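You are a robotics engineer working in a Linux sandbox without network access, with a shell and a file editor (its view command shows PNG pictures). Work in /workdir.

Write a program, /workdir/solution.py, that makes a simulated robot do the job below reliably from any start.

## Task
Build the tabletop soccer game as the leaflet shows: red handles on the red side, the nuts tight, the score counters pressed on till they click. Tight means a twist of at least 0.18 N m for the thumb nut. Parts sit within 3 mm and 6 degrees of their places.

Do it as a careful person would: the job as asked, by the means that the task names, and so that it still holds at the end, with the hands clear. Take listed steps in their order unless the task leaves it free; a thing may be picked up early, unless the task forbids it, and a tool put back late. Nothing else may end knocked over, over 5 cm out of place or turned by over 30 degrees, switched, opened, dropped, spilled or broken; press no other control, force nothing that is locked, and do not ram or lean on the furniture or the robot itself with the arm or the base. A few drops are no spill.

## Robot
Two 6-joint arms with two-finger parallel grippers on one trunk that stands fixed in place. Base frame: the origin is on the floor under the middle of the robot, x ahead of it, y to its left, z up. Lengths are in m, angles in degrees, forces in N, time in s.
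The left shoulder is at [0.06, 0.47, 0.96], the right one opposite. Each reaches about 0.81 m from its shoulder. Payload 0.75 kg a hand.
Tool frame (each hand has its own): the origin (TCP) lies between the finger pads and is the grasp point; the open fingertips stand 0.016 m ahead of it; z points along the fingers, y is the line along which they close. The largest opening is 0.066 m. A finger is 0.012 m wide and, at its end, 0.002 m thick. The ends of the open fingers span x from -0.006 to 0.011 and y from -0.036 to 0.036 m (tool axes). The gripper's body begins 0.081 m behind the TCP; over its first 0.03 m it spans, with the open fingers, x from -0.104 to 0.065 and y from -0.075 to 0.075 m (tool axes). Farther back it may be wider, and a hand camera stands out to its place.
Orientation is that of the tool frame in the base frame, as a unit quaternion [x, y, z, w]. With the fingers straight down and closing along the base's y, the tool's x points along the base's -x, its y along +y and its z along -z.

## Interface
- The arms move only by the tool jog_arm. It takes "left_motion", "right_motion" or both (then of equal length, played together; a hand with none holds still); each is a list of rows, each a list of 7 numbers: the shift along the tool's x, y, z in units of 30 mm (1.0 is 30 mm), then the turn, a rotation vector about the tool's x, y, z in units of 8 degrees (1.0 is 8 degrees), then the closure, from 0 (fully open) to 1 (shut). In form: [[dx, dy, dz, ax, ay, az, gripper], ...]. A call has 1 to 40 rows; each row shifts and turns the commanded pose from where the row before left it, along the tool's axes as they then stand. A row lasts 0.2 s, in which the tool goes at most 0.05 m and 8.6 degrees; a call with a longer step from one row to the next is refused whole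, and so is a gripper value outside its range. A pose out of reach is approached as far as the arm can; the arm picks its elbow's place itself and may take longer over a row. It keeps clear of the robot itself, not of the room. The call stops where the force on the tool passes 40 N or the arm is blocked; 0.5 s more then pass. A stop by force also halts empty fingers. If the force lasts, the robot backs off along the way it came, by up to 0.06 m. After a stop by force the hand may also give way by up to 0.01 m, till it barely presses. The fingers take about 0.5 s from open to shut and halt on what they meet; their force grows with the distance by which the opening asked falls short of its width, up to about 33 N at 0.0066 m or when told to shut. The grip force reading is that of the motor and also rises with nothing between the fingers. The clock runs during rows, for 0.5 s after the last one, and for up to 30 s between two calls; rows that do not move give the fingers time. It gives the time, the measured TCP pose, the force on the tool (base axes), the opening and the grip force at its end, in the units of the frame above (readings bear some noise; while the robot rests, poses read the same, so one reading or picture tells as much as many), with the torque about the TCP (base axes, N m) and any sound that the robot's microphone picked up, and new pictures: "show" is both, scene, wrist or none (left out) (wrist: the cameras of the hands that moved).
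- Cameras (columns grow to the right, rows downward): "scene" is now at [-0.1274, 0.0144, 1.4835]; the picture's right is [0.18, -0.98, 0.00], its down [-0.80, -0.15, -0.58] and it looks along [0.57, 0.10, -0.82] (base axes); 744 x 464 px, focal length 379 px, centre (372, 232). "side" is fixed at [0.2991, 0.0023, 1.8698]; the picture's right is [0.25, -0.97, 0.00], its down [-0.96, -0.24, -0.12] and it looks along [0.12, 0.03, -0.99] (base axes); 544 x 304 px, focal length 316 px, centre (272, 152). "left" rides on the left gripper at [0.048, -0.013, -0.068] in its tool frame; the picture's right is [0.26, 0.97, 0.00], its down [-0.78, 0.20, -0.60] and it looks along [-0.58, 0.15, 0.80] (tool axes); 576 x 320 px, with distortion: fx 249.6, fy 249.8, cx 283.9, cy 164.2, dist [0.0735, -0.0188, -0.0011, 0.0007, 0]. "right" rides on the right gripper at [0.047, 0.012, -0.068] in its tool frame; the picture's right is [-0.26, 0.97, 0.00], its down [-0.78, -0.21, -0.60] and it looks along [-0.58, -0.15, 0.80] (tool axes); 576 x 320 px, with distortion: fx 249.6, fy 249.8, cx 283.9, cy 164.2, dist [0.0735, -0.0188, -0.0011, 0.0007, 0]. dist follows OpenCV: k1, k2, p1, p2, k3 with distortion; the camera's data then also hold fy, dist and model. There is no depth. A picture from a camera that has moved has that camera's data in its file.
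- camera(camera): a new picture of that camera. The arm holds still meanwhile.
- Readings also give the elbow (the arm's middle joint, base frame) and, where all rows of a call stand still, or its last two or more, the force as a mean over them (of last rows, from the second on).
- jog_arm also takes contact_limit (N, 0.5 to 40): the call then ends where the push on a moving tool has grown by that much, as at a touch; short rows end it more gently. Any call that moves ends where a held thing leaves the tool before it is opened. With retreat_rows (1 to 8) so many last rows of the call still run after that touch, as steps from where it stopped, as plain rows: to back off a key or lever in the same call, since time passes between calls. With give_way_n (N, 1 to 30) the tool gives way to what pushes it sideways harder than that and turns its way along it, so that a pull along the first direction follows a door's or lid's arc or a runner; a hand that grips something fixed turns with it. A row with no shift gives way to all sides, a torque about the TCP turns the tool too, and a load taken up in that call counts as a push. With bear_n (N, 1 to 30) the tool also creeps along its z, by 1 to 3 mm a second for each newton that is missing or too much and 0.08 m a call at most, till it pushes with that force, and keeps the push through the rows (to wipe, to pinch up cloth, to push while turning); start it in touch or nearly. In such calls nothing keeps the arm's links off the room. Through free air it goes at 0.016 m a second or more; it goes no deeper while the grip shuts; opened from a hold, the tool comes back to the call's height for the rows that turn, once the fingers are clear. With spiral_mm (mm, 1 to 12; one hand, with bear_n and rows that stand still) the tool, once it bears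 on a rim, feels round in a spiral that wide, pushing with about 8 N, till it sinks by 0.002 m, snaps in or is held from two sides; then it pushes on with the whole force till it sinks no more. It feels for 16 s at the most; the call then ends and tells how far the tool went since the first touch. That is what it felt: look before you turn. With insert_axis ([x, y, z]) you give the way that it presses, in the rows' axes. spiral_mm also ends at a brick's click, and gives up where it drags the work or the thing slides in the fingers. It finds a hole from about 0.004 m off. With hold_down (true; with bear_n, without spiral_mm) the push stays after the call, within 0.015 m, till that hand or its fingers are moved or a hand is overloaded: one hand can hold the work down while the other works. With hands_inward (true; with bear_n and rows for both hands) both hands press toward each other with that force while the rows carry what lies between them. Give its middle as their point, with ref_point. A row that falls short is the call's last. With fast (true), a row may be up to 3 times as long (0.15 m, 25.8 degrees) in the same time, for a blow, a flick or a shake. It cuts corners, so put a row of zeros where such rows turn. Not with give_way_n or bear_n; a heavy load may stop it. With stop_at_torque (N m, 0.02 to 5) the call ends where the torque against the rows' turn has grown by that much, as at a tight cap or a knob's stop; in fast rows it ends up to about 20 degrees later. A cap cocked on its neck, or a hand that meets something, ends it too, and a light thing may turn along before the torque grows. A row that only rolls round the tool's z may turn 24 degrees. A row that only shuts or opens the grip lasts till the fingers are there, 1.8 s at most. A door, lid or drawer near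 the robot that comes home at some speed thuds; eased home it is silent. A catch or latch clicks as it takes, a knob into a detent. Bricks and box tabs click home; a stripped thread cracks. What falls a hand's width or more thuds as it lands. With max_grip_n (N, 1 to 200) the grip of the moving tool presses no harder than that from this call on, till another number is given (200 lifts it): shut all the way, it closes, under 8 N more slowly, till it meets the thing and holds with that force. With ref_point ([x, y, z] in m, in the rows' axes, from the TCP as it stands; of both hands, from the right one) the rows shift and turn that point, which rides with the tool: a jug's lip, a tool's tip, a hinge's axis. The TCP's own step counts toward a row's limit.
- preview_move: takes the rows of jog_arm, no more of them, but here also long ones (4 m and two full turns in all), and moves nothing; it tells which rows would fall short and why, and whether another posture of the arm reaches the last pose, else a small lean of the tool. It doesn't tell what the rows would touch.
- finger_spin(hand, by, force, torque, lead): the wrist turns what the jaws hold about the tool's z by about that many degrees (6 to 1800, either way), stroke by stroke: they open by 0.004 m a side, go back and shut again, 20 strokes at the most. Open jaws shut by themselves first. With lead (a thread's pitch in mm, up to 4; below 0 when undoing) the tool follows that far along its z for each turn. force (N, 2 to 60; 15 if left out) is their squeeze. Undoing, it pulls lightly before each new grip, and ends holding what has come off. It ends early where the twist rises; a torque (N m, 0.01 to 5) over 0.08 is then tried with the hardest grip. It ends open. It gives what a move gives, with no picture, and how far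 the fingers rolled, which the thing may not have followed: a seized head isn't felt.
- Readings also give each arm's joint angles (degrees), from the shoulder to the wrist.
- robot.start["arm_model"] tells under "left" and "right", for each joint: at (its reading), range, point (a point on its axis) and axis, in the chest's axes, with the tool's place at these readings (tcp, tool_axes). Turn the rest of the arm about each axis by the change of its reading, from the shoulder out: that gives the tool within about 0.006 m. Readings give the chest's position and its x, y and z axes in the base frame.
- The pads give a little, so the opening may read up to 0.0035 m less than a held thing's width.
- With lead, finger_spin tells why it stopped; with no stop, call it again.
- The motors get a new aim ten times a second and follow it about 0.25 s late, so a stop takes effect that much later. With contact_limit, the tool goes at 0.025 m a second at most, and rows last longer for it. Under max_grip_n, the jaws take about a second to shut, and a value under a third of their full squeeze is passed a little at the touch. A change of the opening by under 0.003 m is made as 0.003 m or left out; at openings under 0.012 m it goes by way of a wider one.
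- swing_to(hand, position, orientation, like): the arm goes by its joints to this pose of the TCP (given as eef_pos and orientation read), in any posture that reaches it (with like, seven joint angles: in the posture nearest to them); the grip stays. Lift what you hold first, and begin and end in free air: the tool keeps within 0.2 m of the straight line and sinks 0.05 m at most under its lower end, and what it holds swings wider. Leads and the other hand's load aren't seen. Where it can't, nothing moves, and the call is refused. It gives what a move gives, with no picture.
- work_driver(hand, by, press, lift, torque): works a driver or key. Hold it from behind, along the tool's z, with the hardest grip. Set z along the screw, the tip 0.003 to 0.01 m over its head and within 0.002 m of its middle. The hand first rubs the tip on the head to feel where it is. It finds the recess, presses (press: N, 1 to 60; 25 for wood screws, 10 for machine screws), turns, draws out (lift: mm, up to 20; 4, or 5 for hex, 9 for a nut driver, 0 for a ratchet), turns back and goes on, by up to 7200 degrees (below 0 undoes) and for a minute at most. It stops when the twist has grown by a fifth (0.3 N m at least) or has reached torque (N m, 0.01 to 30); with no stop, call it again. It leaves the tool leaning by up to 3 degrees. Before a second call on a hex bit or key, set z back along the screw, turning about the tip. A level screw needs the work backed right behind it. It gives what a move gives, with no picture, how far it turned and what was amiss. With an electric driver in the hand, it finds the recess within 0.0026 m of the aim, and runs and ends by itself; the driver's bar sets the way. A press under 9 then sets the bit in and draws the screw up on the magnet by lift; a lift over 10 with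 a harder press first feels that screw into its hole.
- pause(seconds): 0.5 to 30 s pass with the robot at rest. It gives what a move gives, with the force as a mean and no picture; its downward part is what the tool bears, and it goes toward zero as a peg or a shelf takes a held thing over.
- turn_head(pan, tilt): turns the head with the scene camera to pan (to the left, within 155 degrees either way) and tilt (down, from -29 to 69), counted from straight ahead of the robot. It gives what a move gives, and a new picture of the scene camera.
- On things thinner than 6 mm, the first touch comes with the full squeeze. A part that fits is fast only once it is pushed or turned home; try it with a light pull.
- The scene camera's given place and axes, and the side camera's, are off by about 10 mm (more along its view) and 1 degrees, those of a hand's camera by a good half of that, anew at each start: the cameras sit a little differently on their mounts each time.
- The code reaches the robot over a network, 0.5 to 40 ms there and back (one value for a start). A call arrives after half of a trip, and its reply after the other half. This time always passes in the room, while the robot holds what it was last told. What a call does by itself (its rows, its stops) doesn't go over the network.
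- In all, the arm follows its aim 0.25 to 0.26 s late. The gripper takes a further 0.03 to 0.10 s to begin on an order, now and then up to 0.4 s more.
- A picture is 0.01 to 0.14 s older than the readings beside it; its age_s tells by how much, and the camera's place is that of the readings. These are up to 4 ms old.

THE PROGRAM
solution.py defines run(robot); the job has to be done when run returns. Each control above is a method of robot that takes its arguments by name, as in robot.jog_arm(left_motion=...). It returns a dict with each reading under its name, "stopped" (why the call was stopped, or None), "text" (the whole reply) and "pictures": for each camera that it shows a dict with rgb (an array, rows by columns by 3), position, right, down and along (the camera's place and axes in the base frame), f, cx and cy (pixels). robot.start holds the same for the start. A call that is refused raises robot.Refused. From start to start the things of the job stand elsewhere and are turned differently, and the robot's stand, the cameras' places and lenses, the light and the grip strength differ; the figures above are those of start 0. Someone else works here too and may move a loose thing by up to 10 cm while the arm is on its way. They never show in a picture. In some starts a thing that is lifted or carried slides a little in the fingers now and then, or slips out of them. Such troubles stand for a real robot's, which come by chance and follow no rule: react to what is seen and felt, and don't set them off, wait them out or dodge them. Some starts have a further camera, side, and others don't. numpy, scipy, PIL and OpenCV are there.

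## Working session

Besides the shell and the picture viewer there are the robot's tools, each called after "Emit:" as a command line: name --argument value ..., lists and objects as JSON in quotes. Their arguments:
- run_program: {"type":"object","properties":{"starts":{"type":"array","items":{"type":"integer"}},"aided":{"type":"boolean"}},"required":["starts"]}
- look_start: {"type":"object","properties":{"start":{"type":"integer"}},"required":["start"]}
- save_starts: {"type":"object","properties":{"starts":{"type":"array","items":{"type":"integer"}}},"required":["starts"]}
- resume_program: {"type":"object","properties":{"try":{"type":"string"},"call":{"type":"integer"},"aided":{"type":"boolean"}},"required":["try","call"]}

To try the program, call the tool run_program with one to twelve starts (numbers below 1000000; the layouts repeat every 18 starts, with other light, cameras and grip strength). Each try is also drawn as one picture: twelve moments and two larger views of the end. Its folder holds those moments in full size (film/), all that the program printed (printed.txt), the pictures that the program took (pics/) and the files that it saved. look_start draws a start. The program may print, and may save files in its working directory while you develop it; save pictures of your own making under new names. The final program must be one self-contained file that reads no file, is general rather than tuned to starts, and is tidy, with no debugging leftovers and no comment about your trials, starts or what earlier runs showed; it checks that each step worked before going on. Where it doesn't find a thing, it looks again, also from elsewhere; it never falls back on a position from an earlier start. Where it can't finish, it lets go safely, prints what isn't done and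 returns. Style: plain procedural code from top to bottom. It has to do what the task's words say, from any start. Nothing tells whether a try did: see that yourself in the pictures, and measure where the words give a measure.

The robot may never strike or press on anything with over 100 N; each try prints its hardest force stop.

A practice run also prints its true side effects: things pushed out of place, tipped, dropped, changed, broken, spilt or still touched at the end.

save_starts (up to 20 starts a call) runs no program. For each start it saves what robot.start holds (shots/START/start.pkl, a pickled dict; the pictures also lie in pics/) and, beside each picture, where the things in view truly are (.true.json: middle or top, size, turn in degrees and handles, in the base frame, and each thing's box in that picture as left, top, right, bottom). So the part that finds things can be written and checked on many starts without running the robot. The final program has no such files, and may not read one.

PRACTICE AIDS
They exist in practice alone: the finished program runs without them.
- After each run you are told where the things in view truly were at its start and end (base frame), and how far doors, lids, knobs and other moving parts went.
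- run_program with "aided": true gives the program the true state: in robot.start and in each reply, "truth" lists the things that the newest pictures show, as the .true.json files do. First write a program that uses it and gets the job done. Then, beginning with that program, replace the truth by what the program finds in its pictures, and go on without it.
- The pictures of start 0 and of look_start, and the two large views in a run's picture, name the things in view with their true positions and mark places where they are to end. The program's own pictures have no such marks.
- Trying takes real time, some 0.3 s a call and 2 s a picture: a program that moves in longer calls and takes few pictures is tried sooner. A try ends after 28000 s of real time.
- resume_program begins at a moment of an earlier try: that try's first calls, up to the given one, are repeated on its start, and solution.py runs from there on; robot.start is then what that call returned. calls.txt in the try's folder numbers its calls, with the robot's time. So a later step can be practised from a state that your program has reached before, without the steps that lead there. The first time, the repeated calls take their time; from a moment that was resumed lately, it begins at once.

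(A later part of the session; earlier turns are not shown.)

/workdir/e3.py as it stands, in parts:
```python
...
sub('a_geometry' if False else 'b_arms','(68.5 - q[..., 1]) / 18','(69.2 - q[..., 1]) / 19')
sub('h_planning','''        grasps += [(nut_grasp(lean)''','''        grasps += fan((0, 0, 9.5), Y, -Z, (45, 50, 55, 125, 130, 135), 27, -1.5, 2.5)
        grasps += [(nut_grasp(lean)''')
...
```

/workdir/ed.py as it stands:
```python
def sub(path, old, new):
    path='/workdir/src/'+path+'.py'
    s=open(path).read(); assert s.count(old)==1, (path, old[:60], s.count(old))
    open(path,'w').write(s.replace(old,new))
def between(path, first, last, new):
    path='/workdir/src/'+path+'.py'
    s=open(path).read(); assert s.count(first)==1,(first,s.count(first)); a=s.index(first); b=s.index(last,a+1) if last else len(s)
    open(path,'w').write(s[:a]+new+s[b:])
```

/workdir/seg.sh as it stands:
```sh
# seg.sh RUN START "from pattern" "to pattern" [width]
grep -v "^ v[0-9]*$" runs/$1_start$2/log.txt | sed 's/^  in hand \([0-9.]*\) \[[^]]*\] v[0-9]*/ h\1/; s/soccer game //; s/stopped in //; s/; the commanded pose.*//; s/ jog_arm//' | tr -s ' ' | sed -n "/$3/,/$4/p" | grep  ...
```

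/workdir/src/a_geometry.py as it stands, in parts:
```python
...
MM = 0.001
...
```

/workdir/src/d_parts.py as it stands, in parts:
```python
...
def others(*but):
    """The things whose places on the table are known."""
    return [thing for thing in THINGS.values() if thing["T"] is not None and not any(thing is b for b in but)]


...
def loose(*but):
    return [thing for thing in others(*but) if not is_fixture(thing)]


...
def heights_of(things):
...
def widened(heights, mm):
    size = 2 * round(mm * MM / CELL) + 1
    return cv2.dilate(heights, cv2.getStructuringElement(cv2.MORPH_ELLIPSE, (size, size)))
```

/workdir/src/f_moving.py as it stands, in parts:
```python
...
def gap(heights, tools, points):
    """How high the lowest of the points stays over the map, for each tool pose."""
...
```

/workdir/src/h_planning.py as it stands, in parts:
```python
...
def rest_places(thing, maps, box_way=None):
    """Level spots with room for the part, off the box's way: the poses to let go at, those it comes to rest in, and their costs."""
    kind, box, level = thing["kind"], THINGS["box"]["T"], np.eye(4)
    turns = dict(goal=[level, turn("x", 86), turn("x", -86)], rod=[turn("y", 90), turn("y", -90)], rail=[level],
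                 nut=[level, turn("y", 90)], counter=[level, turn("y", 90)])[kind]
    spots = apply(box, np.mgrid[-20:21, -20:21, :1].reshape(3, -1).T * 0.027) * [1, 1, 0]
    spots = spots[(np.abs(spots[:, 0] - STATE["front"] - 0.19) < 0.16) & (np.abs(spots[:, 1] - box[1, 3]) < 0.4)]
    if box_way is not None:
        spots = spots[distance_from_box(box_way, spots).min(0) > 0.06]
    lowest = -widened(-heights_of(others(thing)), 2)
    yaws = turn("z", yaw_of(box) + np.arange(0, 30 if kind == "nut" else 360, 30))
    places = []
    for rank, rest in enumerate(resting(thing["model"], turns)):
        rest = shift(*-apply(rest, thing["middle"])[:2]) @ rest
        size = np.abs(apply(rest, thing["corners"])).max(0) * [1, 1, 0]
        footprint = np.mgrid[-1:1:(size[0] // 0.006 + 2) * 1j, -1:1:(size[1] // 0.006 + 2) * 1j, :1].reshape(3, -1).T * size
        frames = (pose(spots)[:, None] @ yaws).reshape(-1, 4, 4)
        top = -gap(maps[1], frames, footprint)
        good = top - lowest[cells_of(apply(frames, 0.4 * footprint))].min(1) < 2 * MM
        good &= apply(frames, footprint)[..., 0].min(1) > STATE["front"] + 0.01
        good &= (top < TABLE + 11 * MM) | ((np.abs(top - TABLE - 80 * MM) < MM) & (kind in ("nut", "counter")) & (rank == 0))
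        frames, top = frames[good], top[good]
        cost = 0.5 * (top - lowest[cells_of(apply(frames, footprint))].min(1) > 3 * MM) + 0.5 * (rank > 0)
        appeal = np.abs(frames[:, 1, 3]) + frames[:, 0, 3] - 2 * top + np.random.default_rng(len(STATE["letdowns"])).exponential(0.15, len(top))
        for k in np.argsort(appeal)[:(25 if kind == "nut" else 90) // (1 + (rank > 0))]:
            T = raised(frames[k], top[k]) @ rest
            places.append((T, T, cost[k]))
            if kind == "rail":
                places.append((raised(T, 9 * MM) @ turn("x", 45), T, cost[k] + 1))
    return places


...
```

View /workdir/v/v.png

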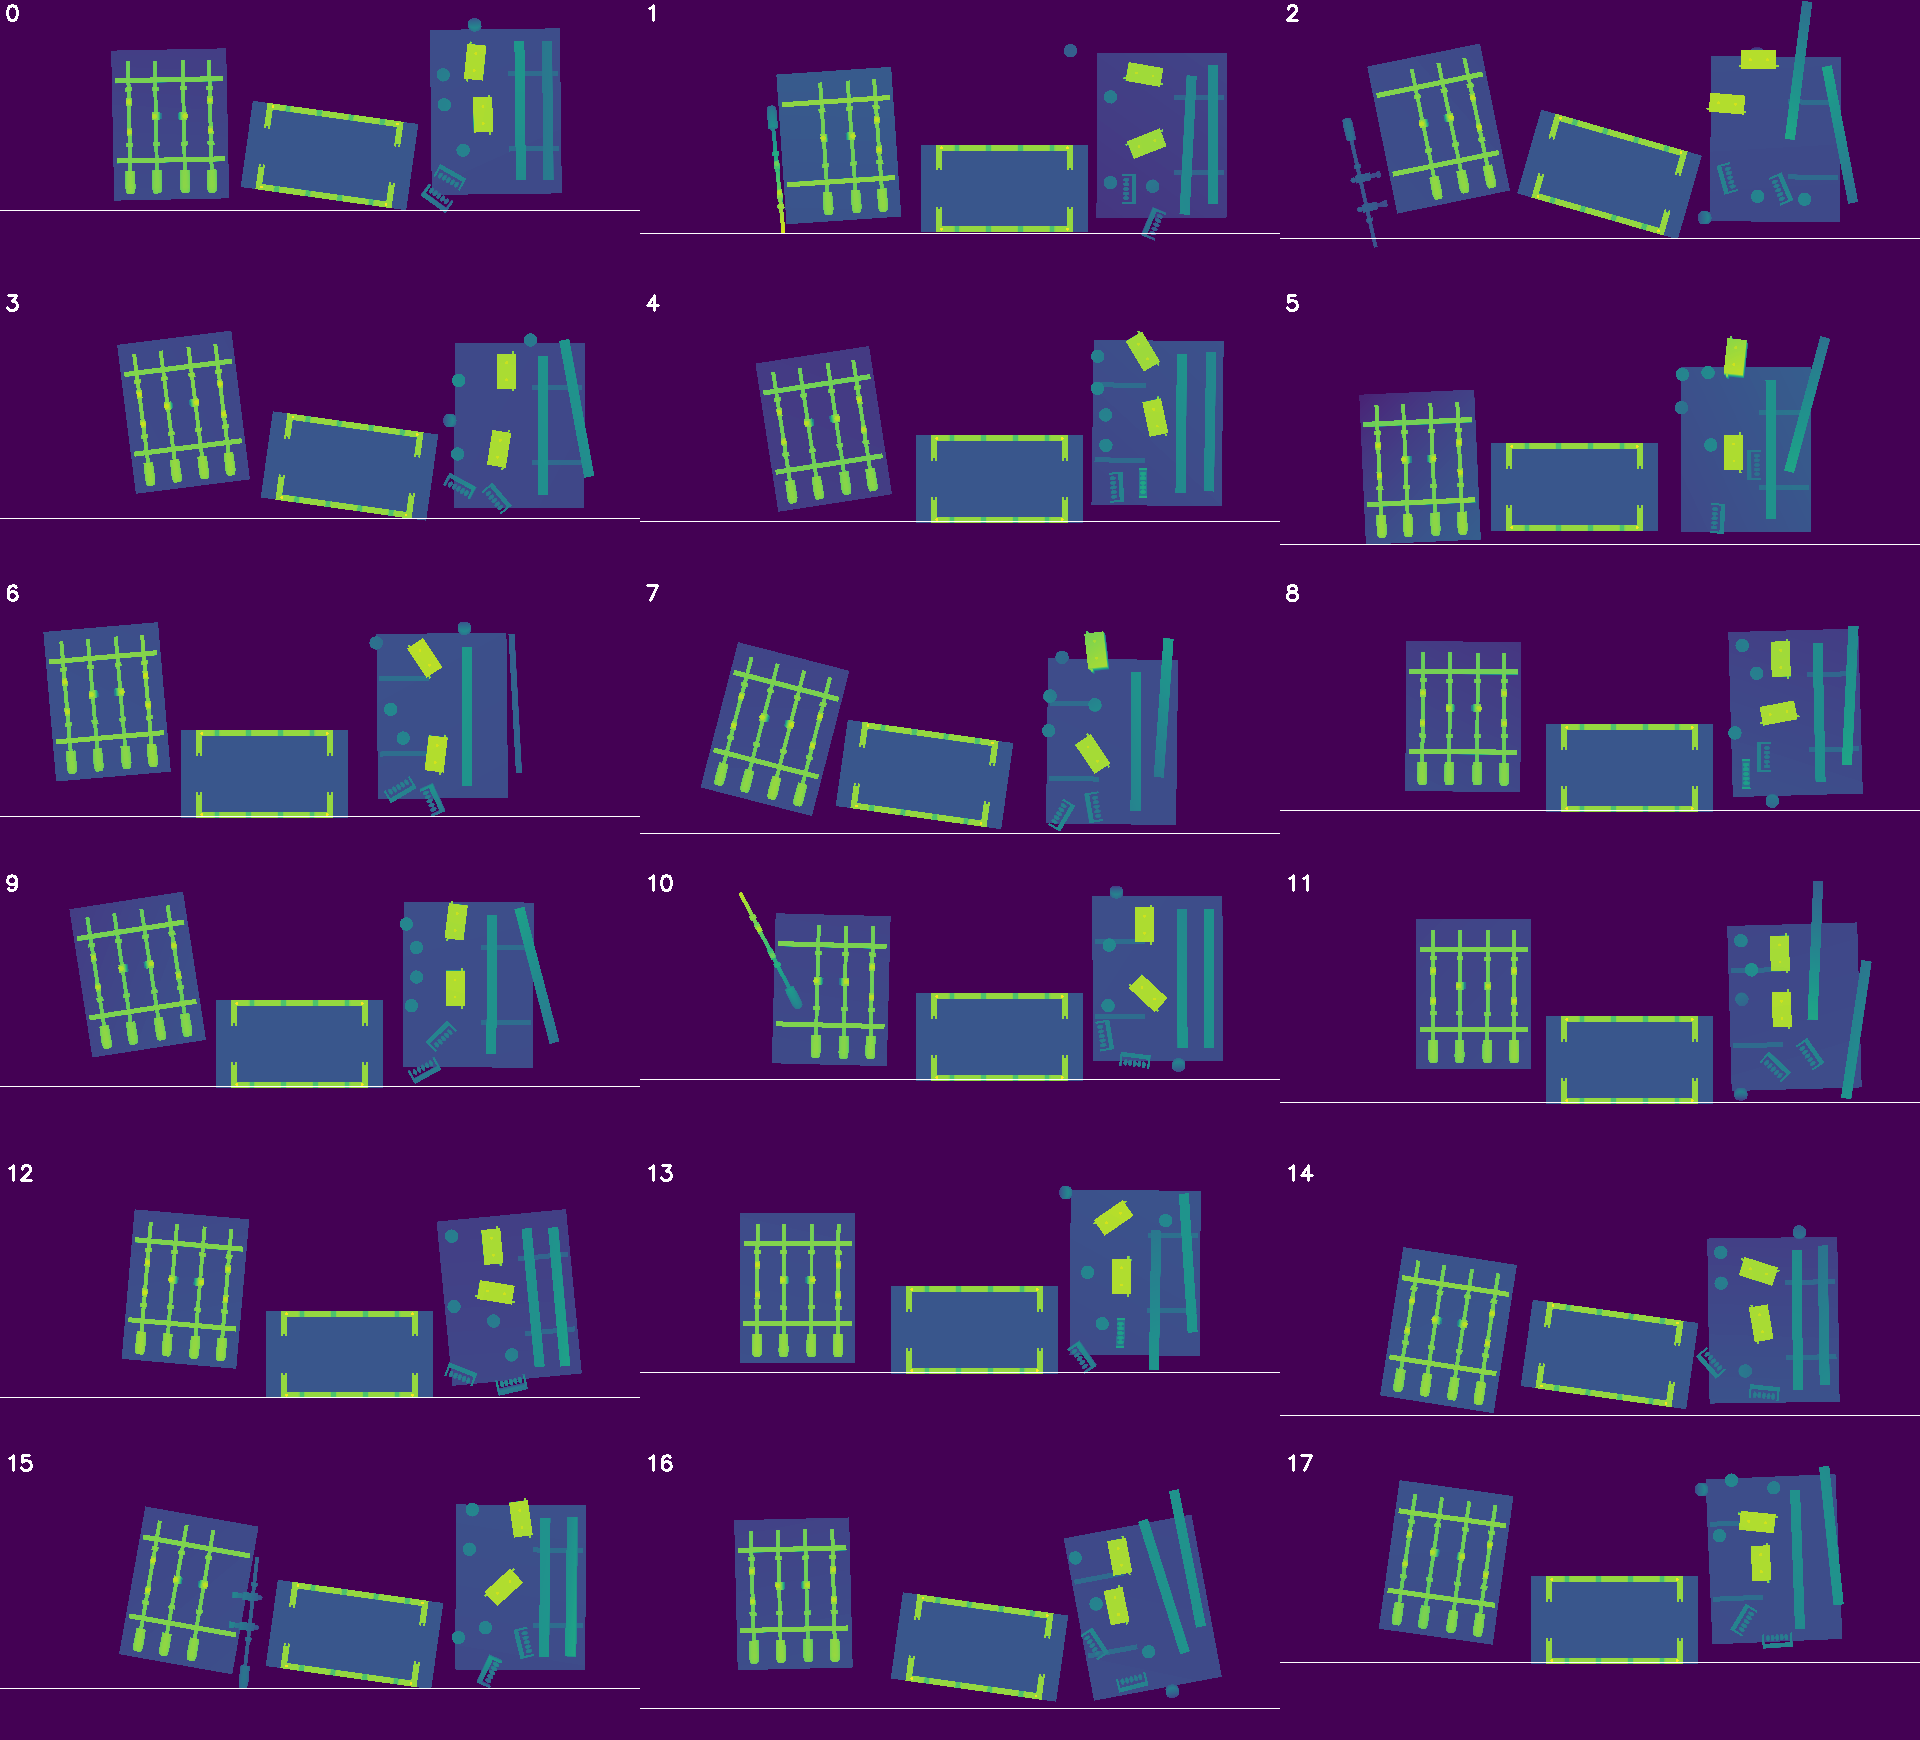

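```bash
cd /workdir && python - <<'E'
from ed import *
f='h_planning'
sub(f,'''    lowest = -widened(-heights_of(others(thing)), 2)
''','''    lowest, neighbours = -widened(-heights_of(others(thing)), 2), widened(heights_of(loose(thing)), 20)
''')
sub(f,''' + 0.5 * (rank > 0)
''',''' + 0.5 * (rank > 0)
        cost += 0.7 * (-gap(neighbours, frames, footprint) > top + 3 * MM)
''')
E
sh seg.sh 040 18 "checkpoint rail_1" "checkpoint nut_1" 150 | grep -v "^ h[0-9]\|^ feel\|TRUE.*\(rod\|goal\|rail\)" | head -150
```

```text
== checkpoint rail_1 call 590 clock 1265.4 cpu 228
look nut 1 1.47 (481.6 -131.0 749.9 yaw -142.4 tilt 2.6)
seating nut 1: across 97.4 above -70.1
plan nut 1 right 0.1 0.0 3 0 w27 (404.6 -18.4 820.0 yaw -78.8 tilt 0.0) True
 hover 1.27 [ 0.6 -0.3 -1.7 -2.1 -2.3 0.2]
 down [-0.3 1. 1.9 0.2 -0.1 0.2] [1.9, 1.7, -1.8]
 shut 0.026 [6.3, 5.4, 0.9]
 try [-2.4 -2.6] landed [-1.3 -2.6 0. ] bias [ 0.1 -0.1 -0.3] [-0.3 0.4 -0. ]
 try [0. 0.] landed [-0.3 0.2 -3. ] bias [ 0.1 -0.1 -0.3] [-1.4 1.3 0.1]
 TRUE 628 thumb nut [ 0.4 -0.02 0.83] 40.0 0 moved 156
 stroke 37 borne 0.00 -1 -2 2 -1 1 3 4 -2 -2 -2 -3 | 0.0258 [-0.7 0.7 1. -0.1 -0. 0.1]
look nut 1 1.61 (403.6 -19.4 823.7 yaw 40.2 tilt 2.4)
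 seen box 1.6 (521.6 74.4 739.7 yaw 71.0 tilt 0.2) [-0. 2. 0.]
look box 1.6 (521.6 74.4 739.7 yaw 71.0 tilt 0.2)
seating nut 1: across 2.2 above 3.6
 nut right 0 1.45 (403.1 -19.6 824.3 yaw 40.2 tilt 2.2)
 TRUE 665 box [0.52 0.07 0.78] 72.0 0 moved 4
 TRUE 668 thumb nut [ 0.4 -0.03 0.83] 170.0 0 moved 5
 TRUE 672 box [0.51 0.07 0.79] 72.0 0 moved 4
 stroke 80 borne 0.00 4 -3 -2 2 0 3 0 0 3 4 2 1 2 1 -1 | 0.0253 [ 2.4 -4.6 1. -0.2 -0.4 0.3]
 TRUE 678 box [0.53 0.08 0.78] 76.0 0 moved 5
 TRUE 678 thumb nut [ 0.42 -0.02 0.83] 64.0 0 moved 24
 nut right 0 1.26 (427.2 -23.2 824.2 yaw 40.2 tilt 1.7)
 TRUE 680 thumb nut [ 0.45 -0.03 0.83] 69.0 0 moved 28
 stroke 80 borne -0.01 -1 -5 -2 -1 -1 -3 -4 -4 0 -4 -3 -7 -1 -6 -7 -4 -6 -4 -4 -2 -3 -4 | 0.0 [ 1.9 -2.3 -4.4 -0.2 -0.3 0.9]
 TRUE 709 box [0.56 0.09 0.78] 84.0 0 moved 7
 TRUE 709 thumb nut [ 0.47 -0.03 0.83] 45.0 0 moved 17
 nut right 0 0.34 (411.4 -18.6 827.1 yaw 40.2 tilt 0.9)
nut 1: it isn't where it was
look nut 1 0.0 (411.4 -18.6 827.1 yaw 40.2 tilt 0.9)
look nut 1 0.96 (411.4 -18.6 827.1 yaw 40.2 tilt 0.9)
 forget nut 1 (411.4 -18.6 827.1 yaw 40.2 tilt 0.9)
look nut 1 0.71 (527.0 -36.6 755.7 yaw 7.5 tilt 37.1)
look nut 1 1.23 (527.0 -36.6 755.7 yaw 7.5 tilt 37.1)
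 forget nut 1 (527.0 -36.6 755.7 yaw 7.5 tilt 37.1)
 seen red counter 1.03 (349.1 -127.0 748.2 yaw 77.3 tilt 90.4) [-3. 0. -5.]
 seen nut 1 1.36 (559.6 -80.2 753.6 yaw 84.4 tilt 100.2) 
 way round nut 2 1.79 1.81 True
 way round nut 3 1.51 1.45 True
 way round nut 1 1.2 1.11 True
look nut 1 1.2 (559.6 -80.2 753.6 yaw 84.4 tilt 100.2)
look nut 1 1.27 (559.6 -80.2 753.6 yaw 84.4 tilt 100.2)
 forget nut 1 (559.6 -80.2 753.6 yaw 84.4 tilt 100.2)
 seen nut 1 1.33 (635.8 185.8 764.8 yaw -3.9 tilt 71.7) 
look nut 1 0.79 (635.8 185.8 764.8 yaw -3.9 tilt 71.7)
 way round nut 1 1.36 1.32 True
 seen nut 1 1.36 (595.7 61.4 825.9 yaw -82.1 tilt 33.2) [ -47. -128. 65.]
look nut 1 1.36 (595.7 61.4 825.9 yaw -82.1 tilt 33.2)
look nut 1 1.01 (595.7 61.4 825.9 yaw -82.1 tilt 33.2)
 seen box 1.09 (566.8 84.8 739.5 yaw 83.2 tilt 0.2) [45. 11. -1.]
 forget nut 1 (595.7 61.4 825.9 yaw -82.1 tilt 33.2)
nut 1: it isn't to be seen
look nut 1 0.82 (542.1 -35.5 754.1 yaw -157.0 tilt 48.2)
 seen nut 1 1.69 (471.6 -29.8 824.8 yaw 97.2 tilt 1.8) [-65. 7. 73.]
look nut 1 1.69 (471.6 -29.8 824.8 yaw 97.2 tilt 1.8)
 seen nut 1 1.62 (471.9 -30.0 826.2 yaw 97.2 tilt 4.1) [-0. -0. 1.]
look nut 1 1.62 (471.9 -30.0 826.2 yaw 97.2 tilt 4.1)
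seating nut 1: across 1.8 above 6.3
 nut right 10 1.48 (471.8 -30.9 825.0 yaw 97.2 tilt 3.7)
 stroke 36 borne 0.00 1 -4 -4 -3 -6 -1 -6 -2 -4 -7 -5 | 0.0251 [-1.3 0. -0.9 -0.1 0.3 0.9]
 nut right 10 1.49 (469.0 -31.6 824.3 yaw 97.2 tilt 2.3)
 stroke 38 borne 0.00 -2 0 0 -5 -6 -2 2 -1 1 -3 -3 -2 | 0.0255 [ 1.2 -1.5 0.8 -0.3 -0.1 1.1]
 nut right 10 1.49 (470.1 -31.0 824.3 yaw 97.3 tilt 1.9)
 TRUE 892 box [0.56 0.08 0.78] 83.0 0 moved 4
 TRUE 892 thumb nut [ 0.46 -0.03 0.83] 28.0 0 moved 5
 stroke 37 borne -0.02 -4 -2 -2 -8 2 1 1 -5 -6 -4 -4 | 0.0258 [-1.2 -1.7 1.1 -0.4 0.6 0.8]
 nut right 10 1.35 (467.6 -32.9 823.5 yaw 97.3 tilt 1.5)
 stroke 40 borne -0.02 -6 -2 -5 -2 -3 -6 -1 -3 -1 -4 1 -1 | 0.0253 [-0.4 -1.7 0.7 -0.1 0.1 1.2]
 nut right 10 1.29 (466.4 -34.0 823.3 yaw 97.3 tilt 1.4)
 stroke 41 borne -0.01 -1 -8 -3 -3 -3 -1 1 0 -4 -5 -3 -4 | 0.0253 [-0.6 -0.5 0.8 -0.2 0.4 0.8]
 nut right 10 1.44 (465.6 -34.5 822.8 yaw 97.3 tilt 1.6)
 stroke 42 borne -0.02 -3 -2 -2 -2 -2 -4 1 -2 -5 -6 -4 -3 -2 | 0.0253 [ 0.6 0.3 -1.2 0. 0.2 0.8]
 nut right 10 1.46 (468.2 -32.4 822.5 yaw 97.3 tilt 1.8)
 stroke 39 borne -0.04 -7 -8 -4 -7 -7 -4 6 | 0.0253 [-0.3 -0.1 1.2 0.6 -0.5 0.9]
 nut right 10 1.39 (466.8 -33.1 822.0 yaw 97.3 tilt 1.5)
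 stroke 40 borne 0.00 -3 1 0 -3 -2 0 3 -4 -3 -5 1 -1 | 0.0258 [-1. -1.3 -1.2 -0.3 0.4 0.3]
 nut right 10 1.4 (466.8 -33.3 821.7 yaw 97.3 tilt 1.7)
 TRUE 1015 thumb nut [ 0.46 -0.03 0.83] -18.0 0 moved 4
 stroke 41 borne 0.03 -4 3 4 -1 -6 -2 1 -6 -3 -8 -2 -8 | 0.0255 [-1.9 -0.6 0.6 -0.4 0.2 0.5]
 nut right 10 1.26 (464.2 -35.3 821.5 yaw 97.3 tilt 1.4)
 stroke 43 borne 0.03 -4 3 3 -6 -8 -8 -3 -4 -7 -5 -4 1 -2 | 0.0253 [-1.5 -1.3 -0.9 -0.5 0.4 0.2]
 nut right 10 1.35 (463.4 -35.9 820.7 yaw 97.3 tilt 1.5)
 TRUE 1061 thumb nut [ 0.46 -0.04 0.83] -19.0 0 moved 4
 stroke 44 borne 0.01 -7 2 1 -6 -3 -2 -4 1 -3 -6 -1 -5 -3 | 0.0258 [-1.9 0.5 0.9 -0. 0.4 0.6]
 nut right 10 1.41 (460.5 -35.6 820.5 yaw 97.3 tilt 1.8)
 TRUE 1082 thumb nut [ 0.45 -0.04 0.83] 159.0 0 moved 6
 stroke 45 borne 0.00 -8 0 2 -8 -6 -3 1 -2 -5 | 0.0253 [-4.5 -1. 1. -0.1 0.2 0.6]
 nut right 10 1.4 (455.5 -37.2 820.4 yaw 97.2 tilt 2.0)
 TRUE 1091 box [0.55 0.08 0.79] 82.0 0 moved 5
 stroke 49 borne 0.02 -5 2 7 -5 -2 1 1 3 12 | 0.0253 [-0.6 -1.3 0.5 -0.1 0.3 1.2]
 nut right 10 1.52 (452.5 -38.9 819.5 yaw 97.2 tilt 1.8)
 stroke 51 borne 0.23 17 21 29 23 16 9 22 23 | 0.0251 [-1.1 -2.5 -1.2 -0.2 0.1 1.4]
 nut right 10 1.36 (453.5 -37.0 819.7 yaw 97.2 tilt 1.8)
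 stroke 50 borne 0.35 38 35 | 0.0255 [-0.4 0.4 0.2 0.5 -0.5 1.9]
look nut 1 1.36 (452.8 -37.7 819.6 yaw 97.2 tilt 3.2)
 seen box 1.06 (551.6 74.4 739.5 yaw 81.4 tilt 0.1) [-16. -10. -0.]
look box 1.06 (551.6 74.4 739.5 yaw 81.4 tilt 0.1)
seating nut 1: across 1.1 above -0.0
== checkpoint nut_1 call 1141 clock 2249.6 cpu 336
```

```bash
cd /workdir && ls && wc -l src/*.py
```

```text
cache
cal14.pkl
dev.py
e1.py
e2.py
e3.py
ed.py
geo.py
lg.sh
m_0.py
m_box.py
m_x.py
main.py
mem.log
mk.sh
mkcache.py
old
pics
probe2.py
runs
seg.sh
shapefit.py
shots
solution.py
src
st_box.py
st_enter.py
st_feel.py
start0
sum.sh
t.py
t_box.py
t_ck.py
t_fake.py
t_j.py
t_lay.py
t_nut.py
t_nuts.py
t_nutstart.py
t_plan.py
t_r15.py
t_survey.py
t_twin.py
truth.py
util.py
v
vv.py
zoom.py
   140 src/a_geometry.py
   242 src/b_arms.py
   261 src/c_vision.py
   215 src/d_parts.py
   259 src/e_seeing.py
   260 src/f_moving.py
   184 src/h_planning.py
   177 src/i_handling.py
   152 src/ii_box.py
   269 src/j_fitting.py
   155 src/k_job.py
  2314 total
```

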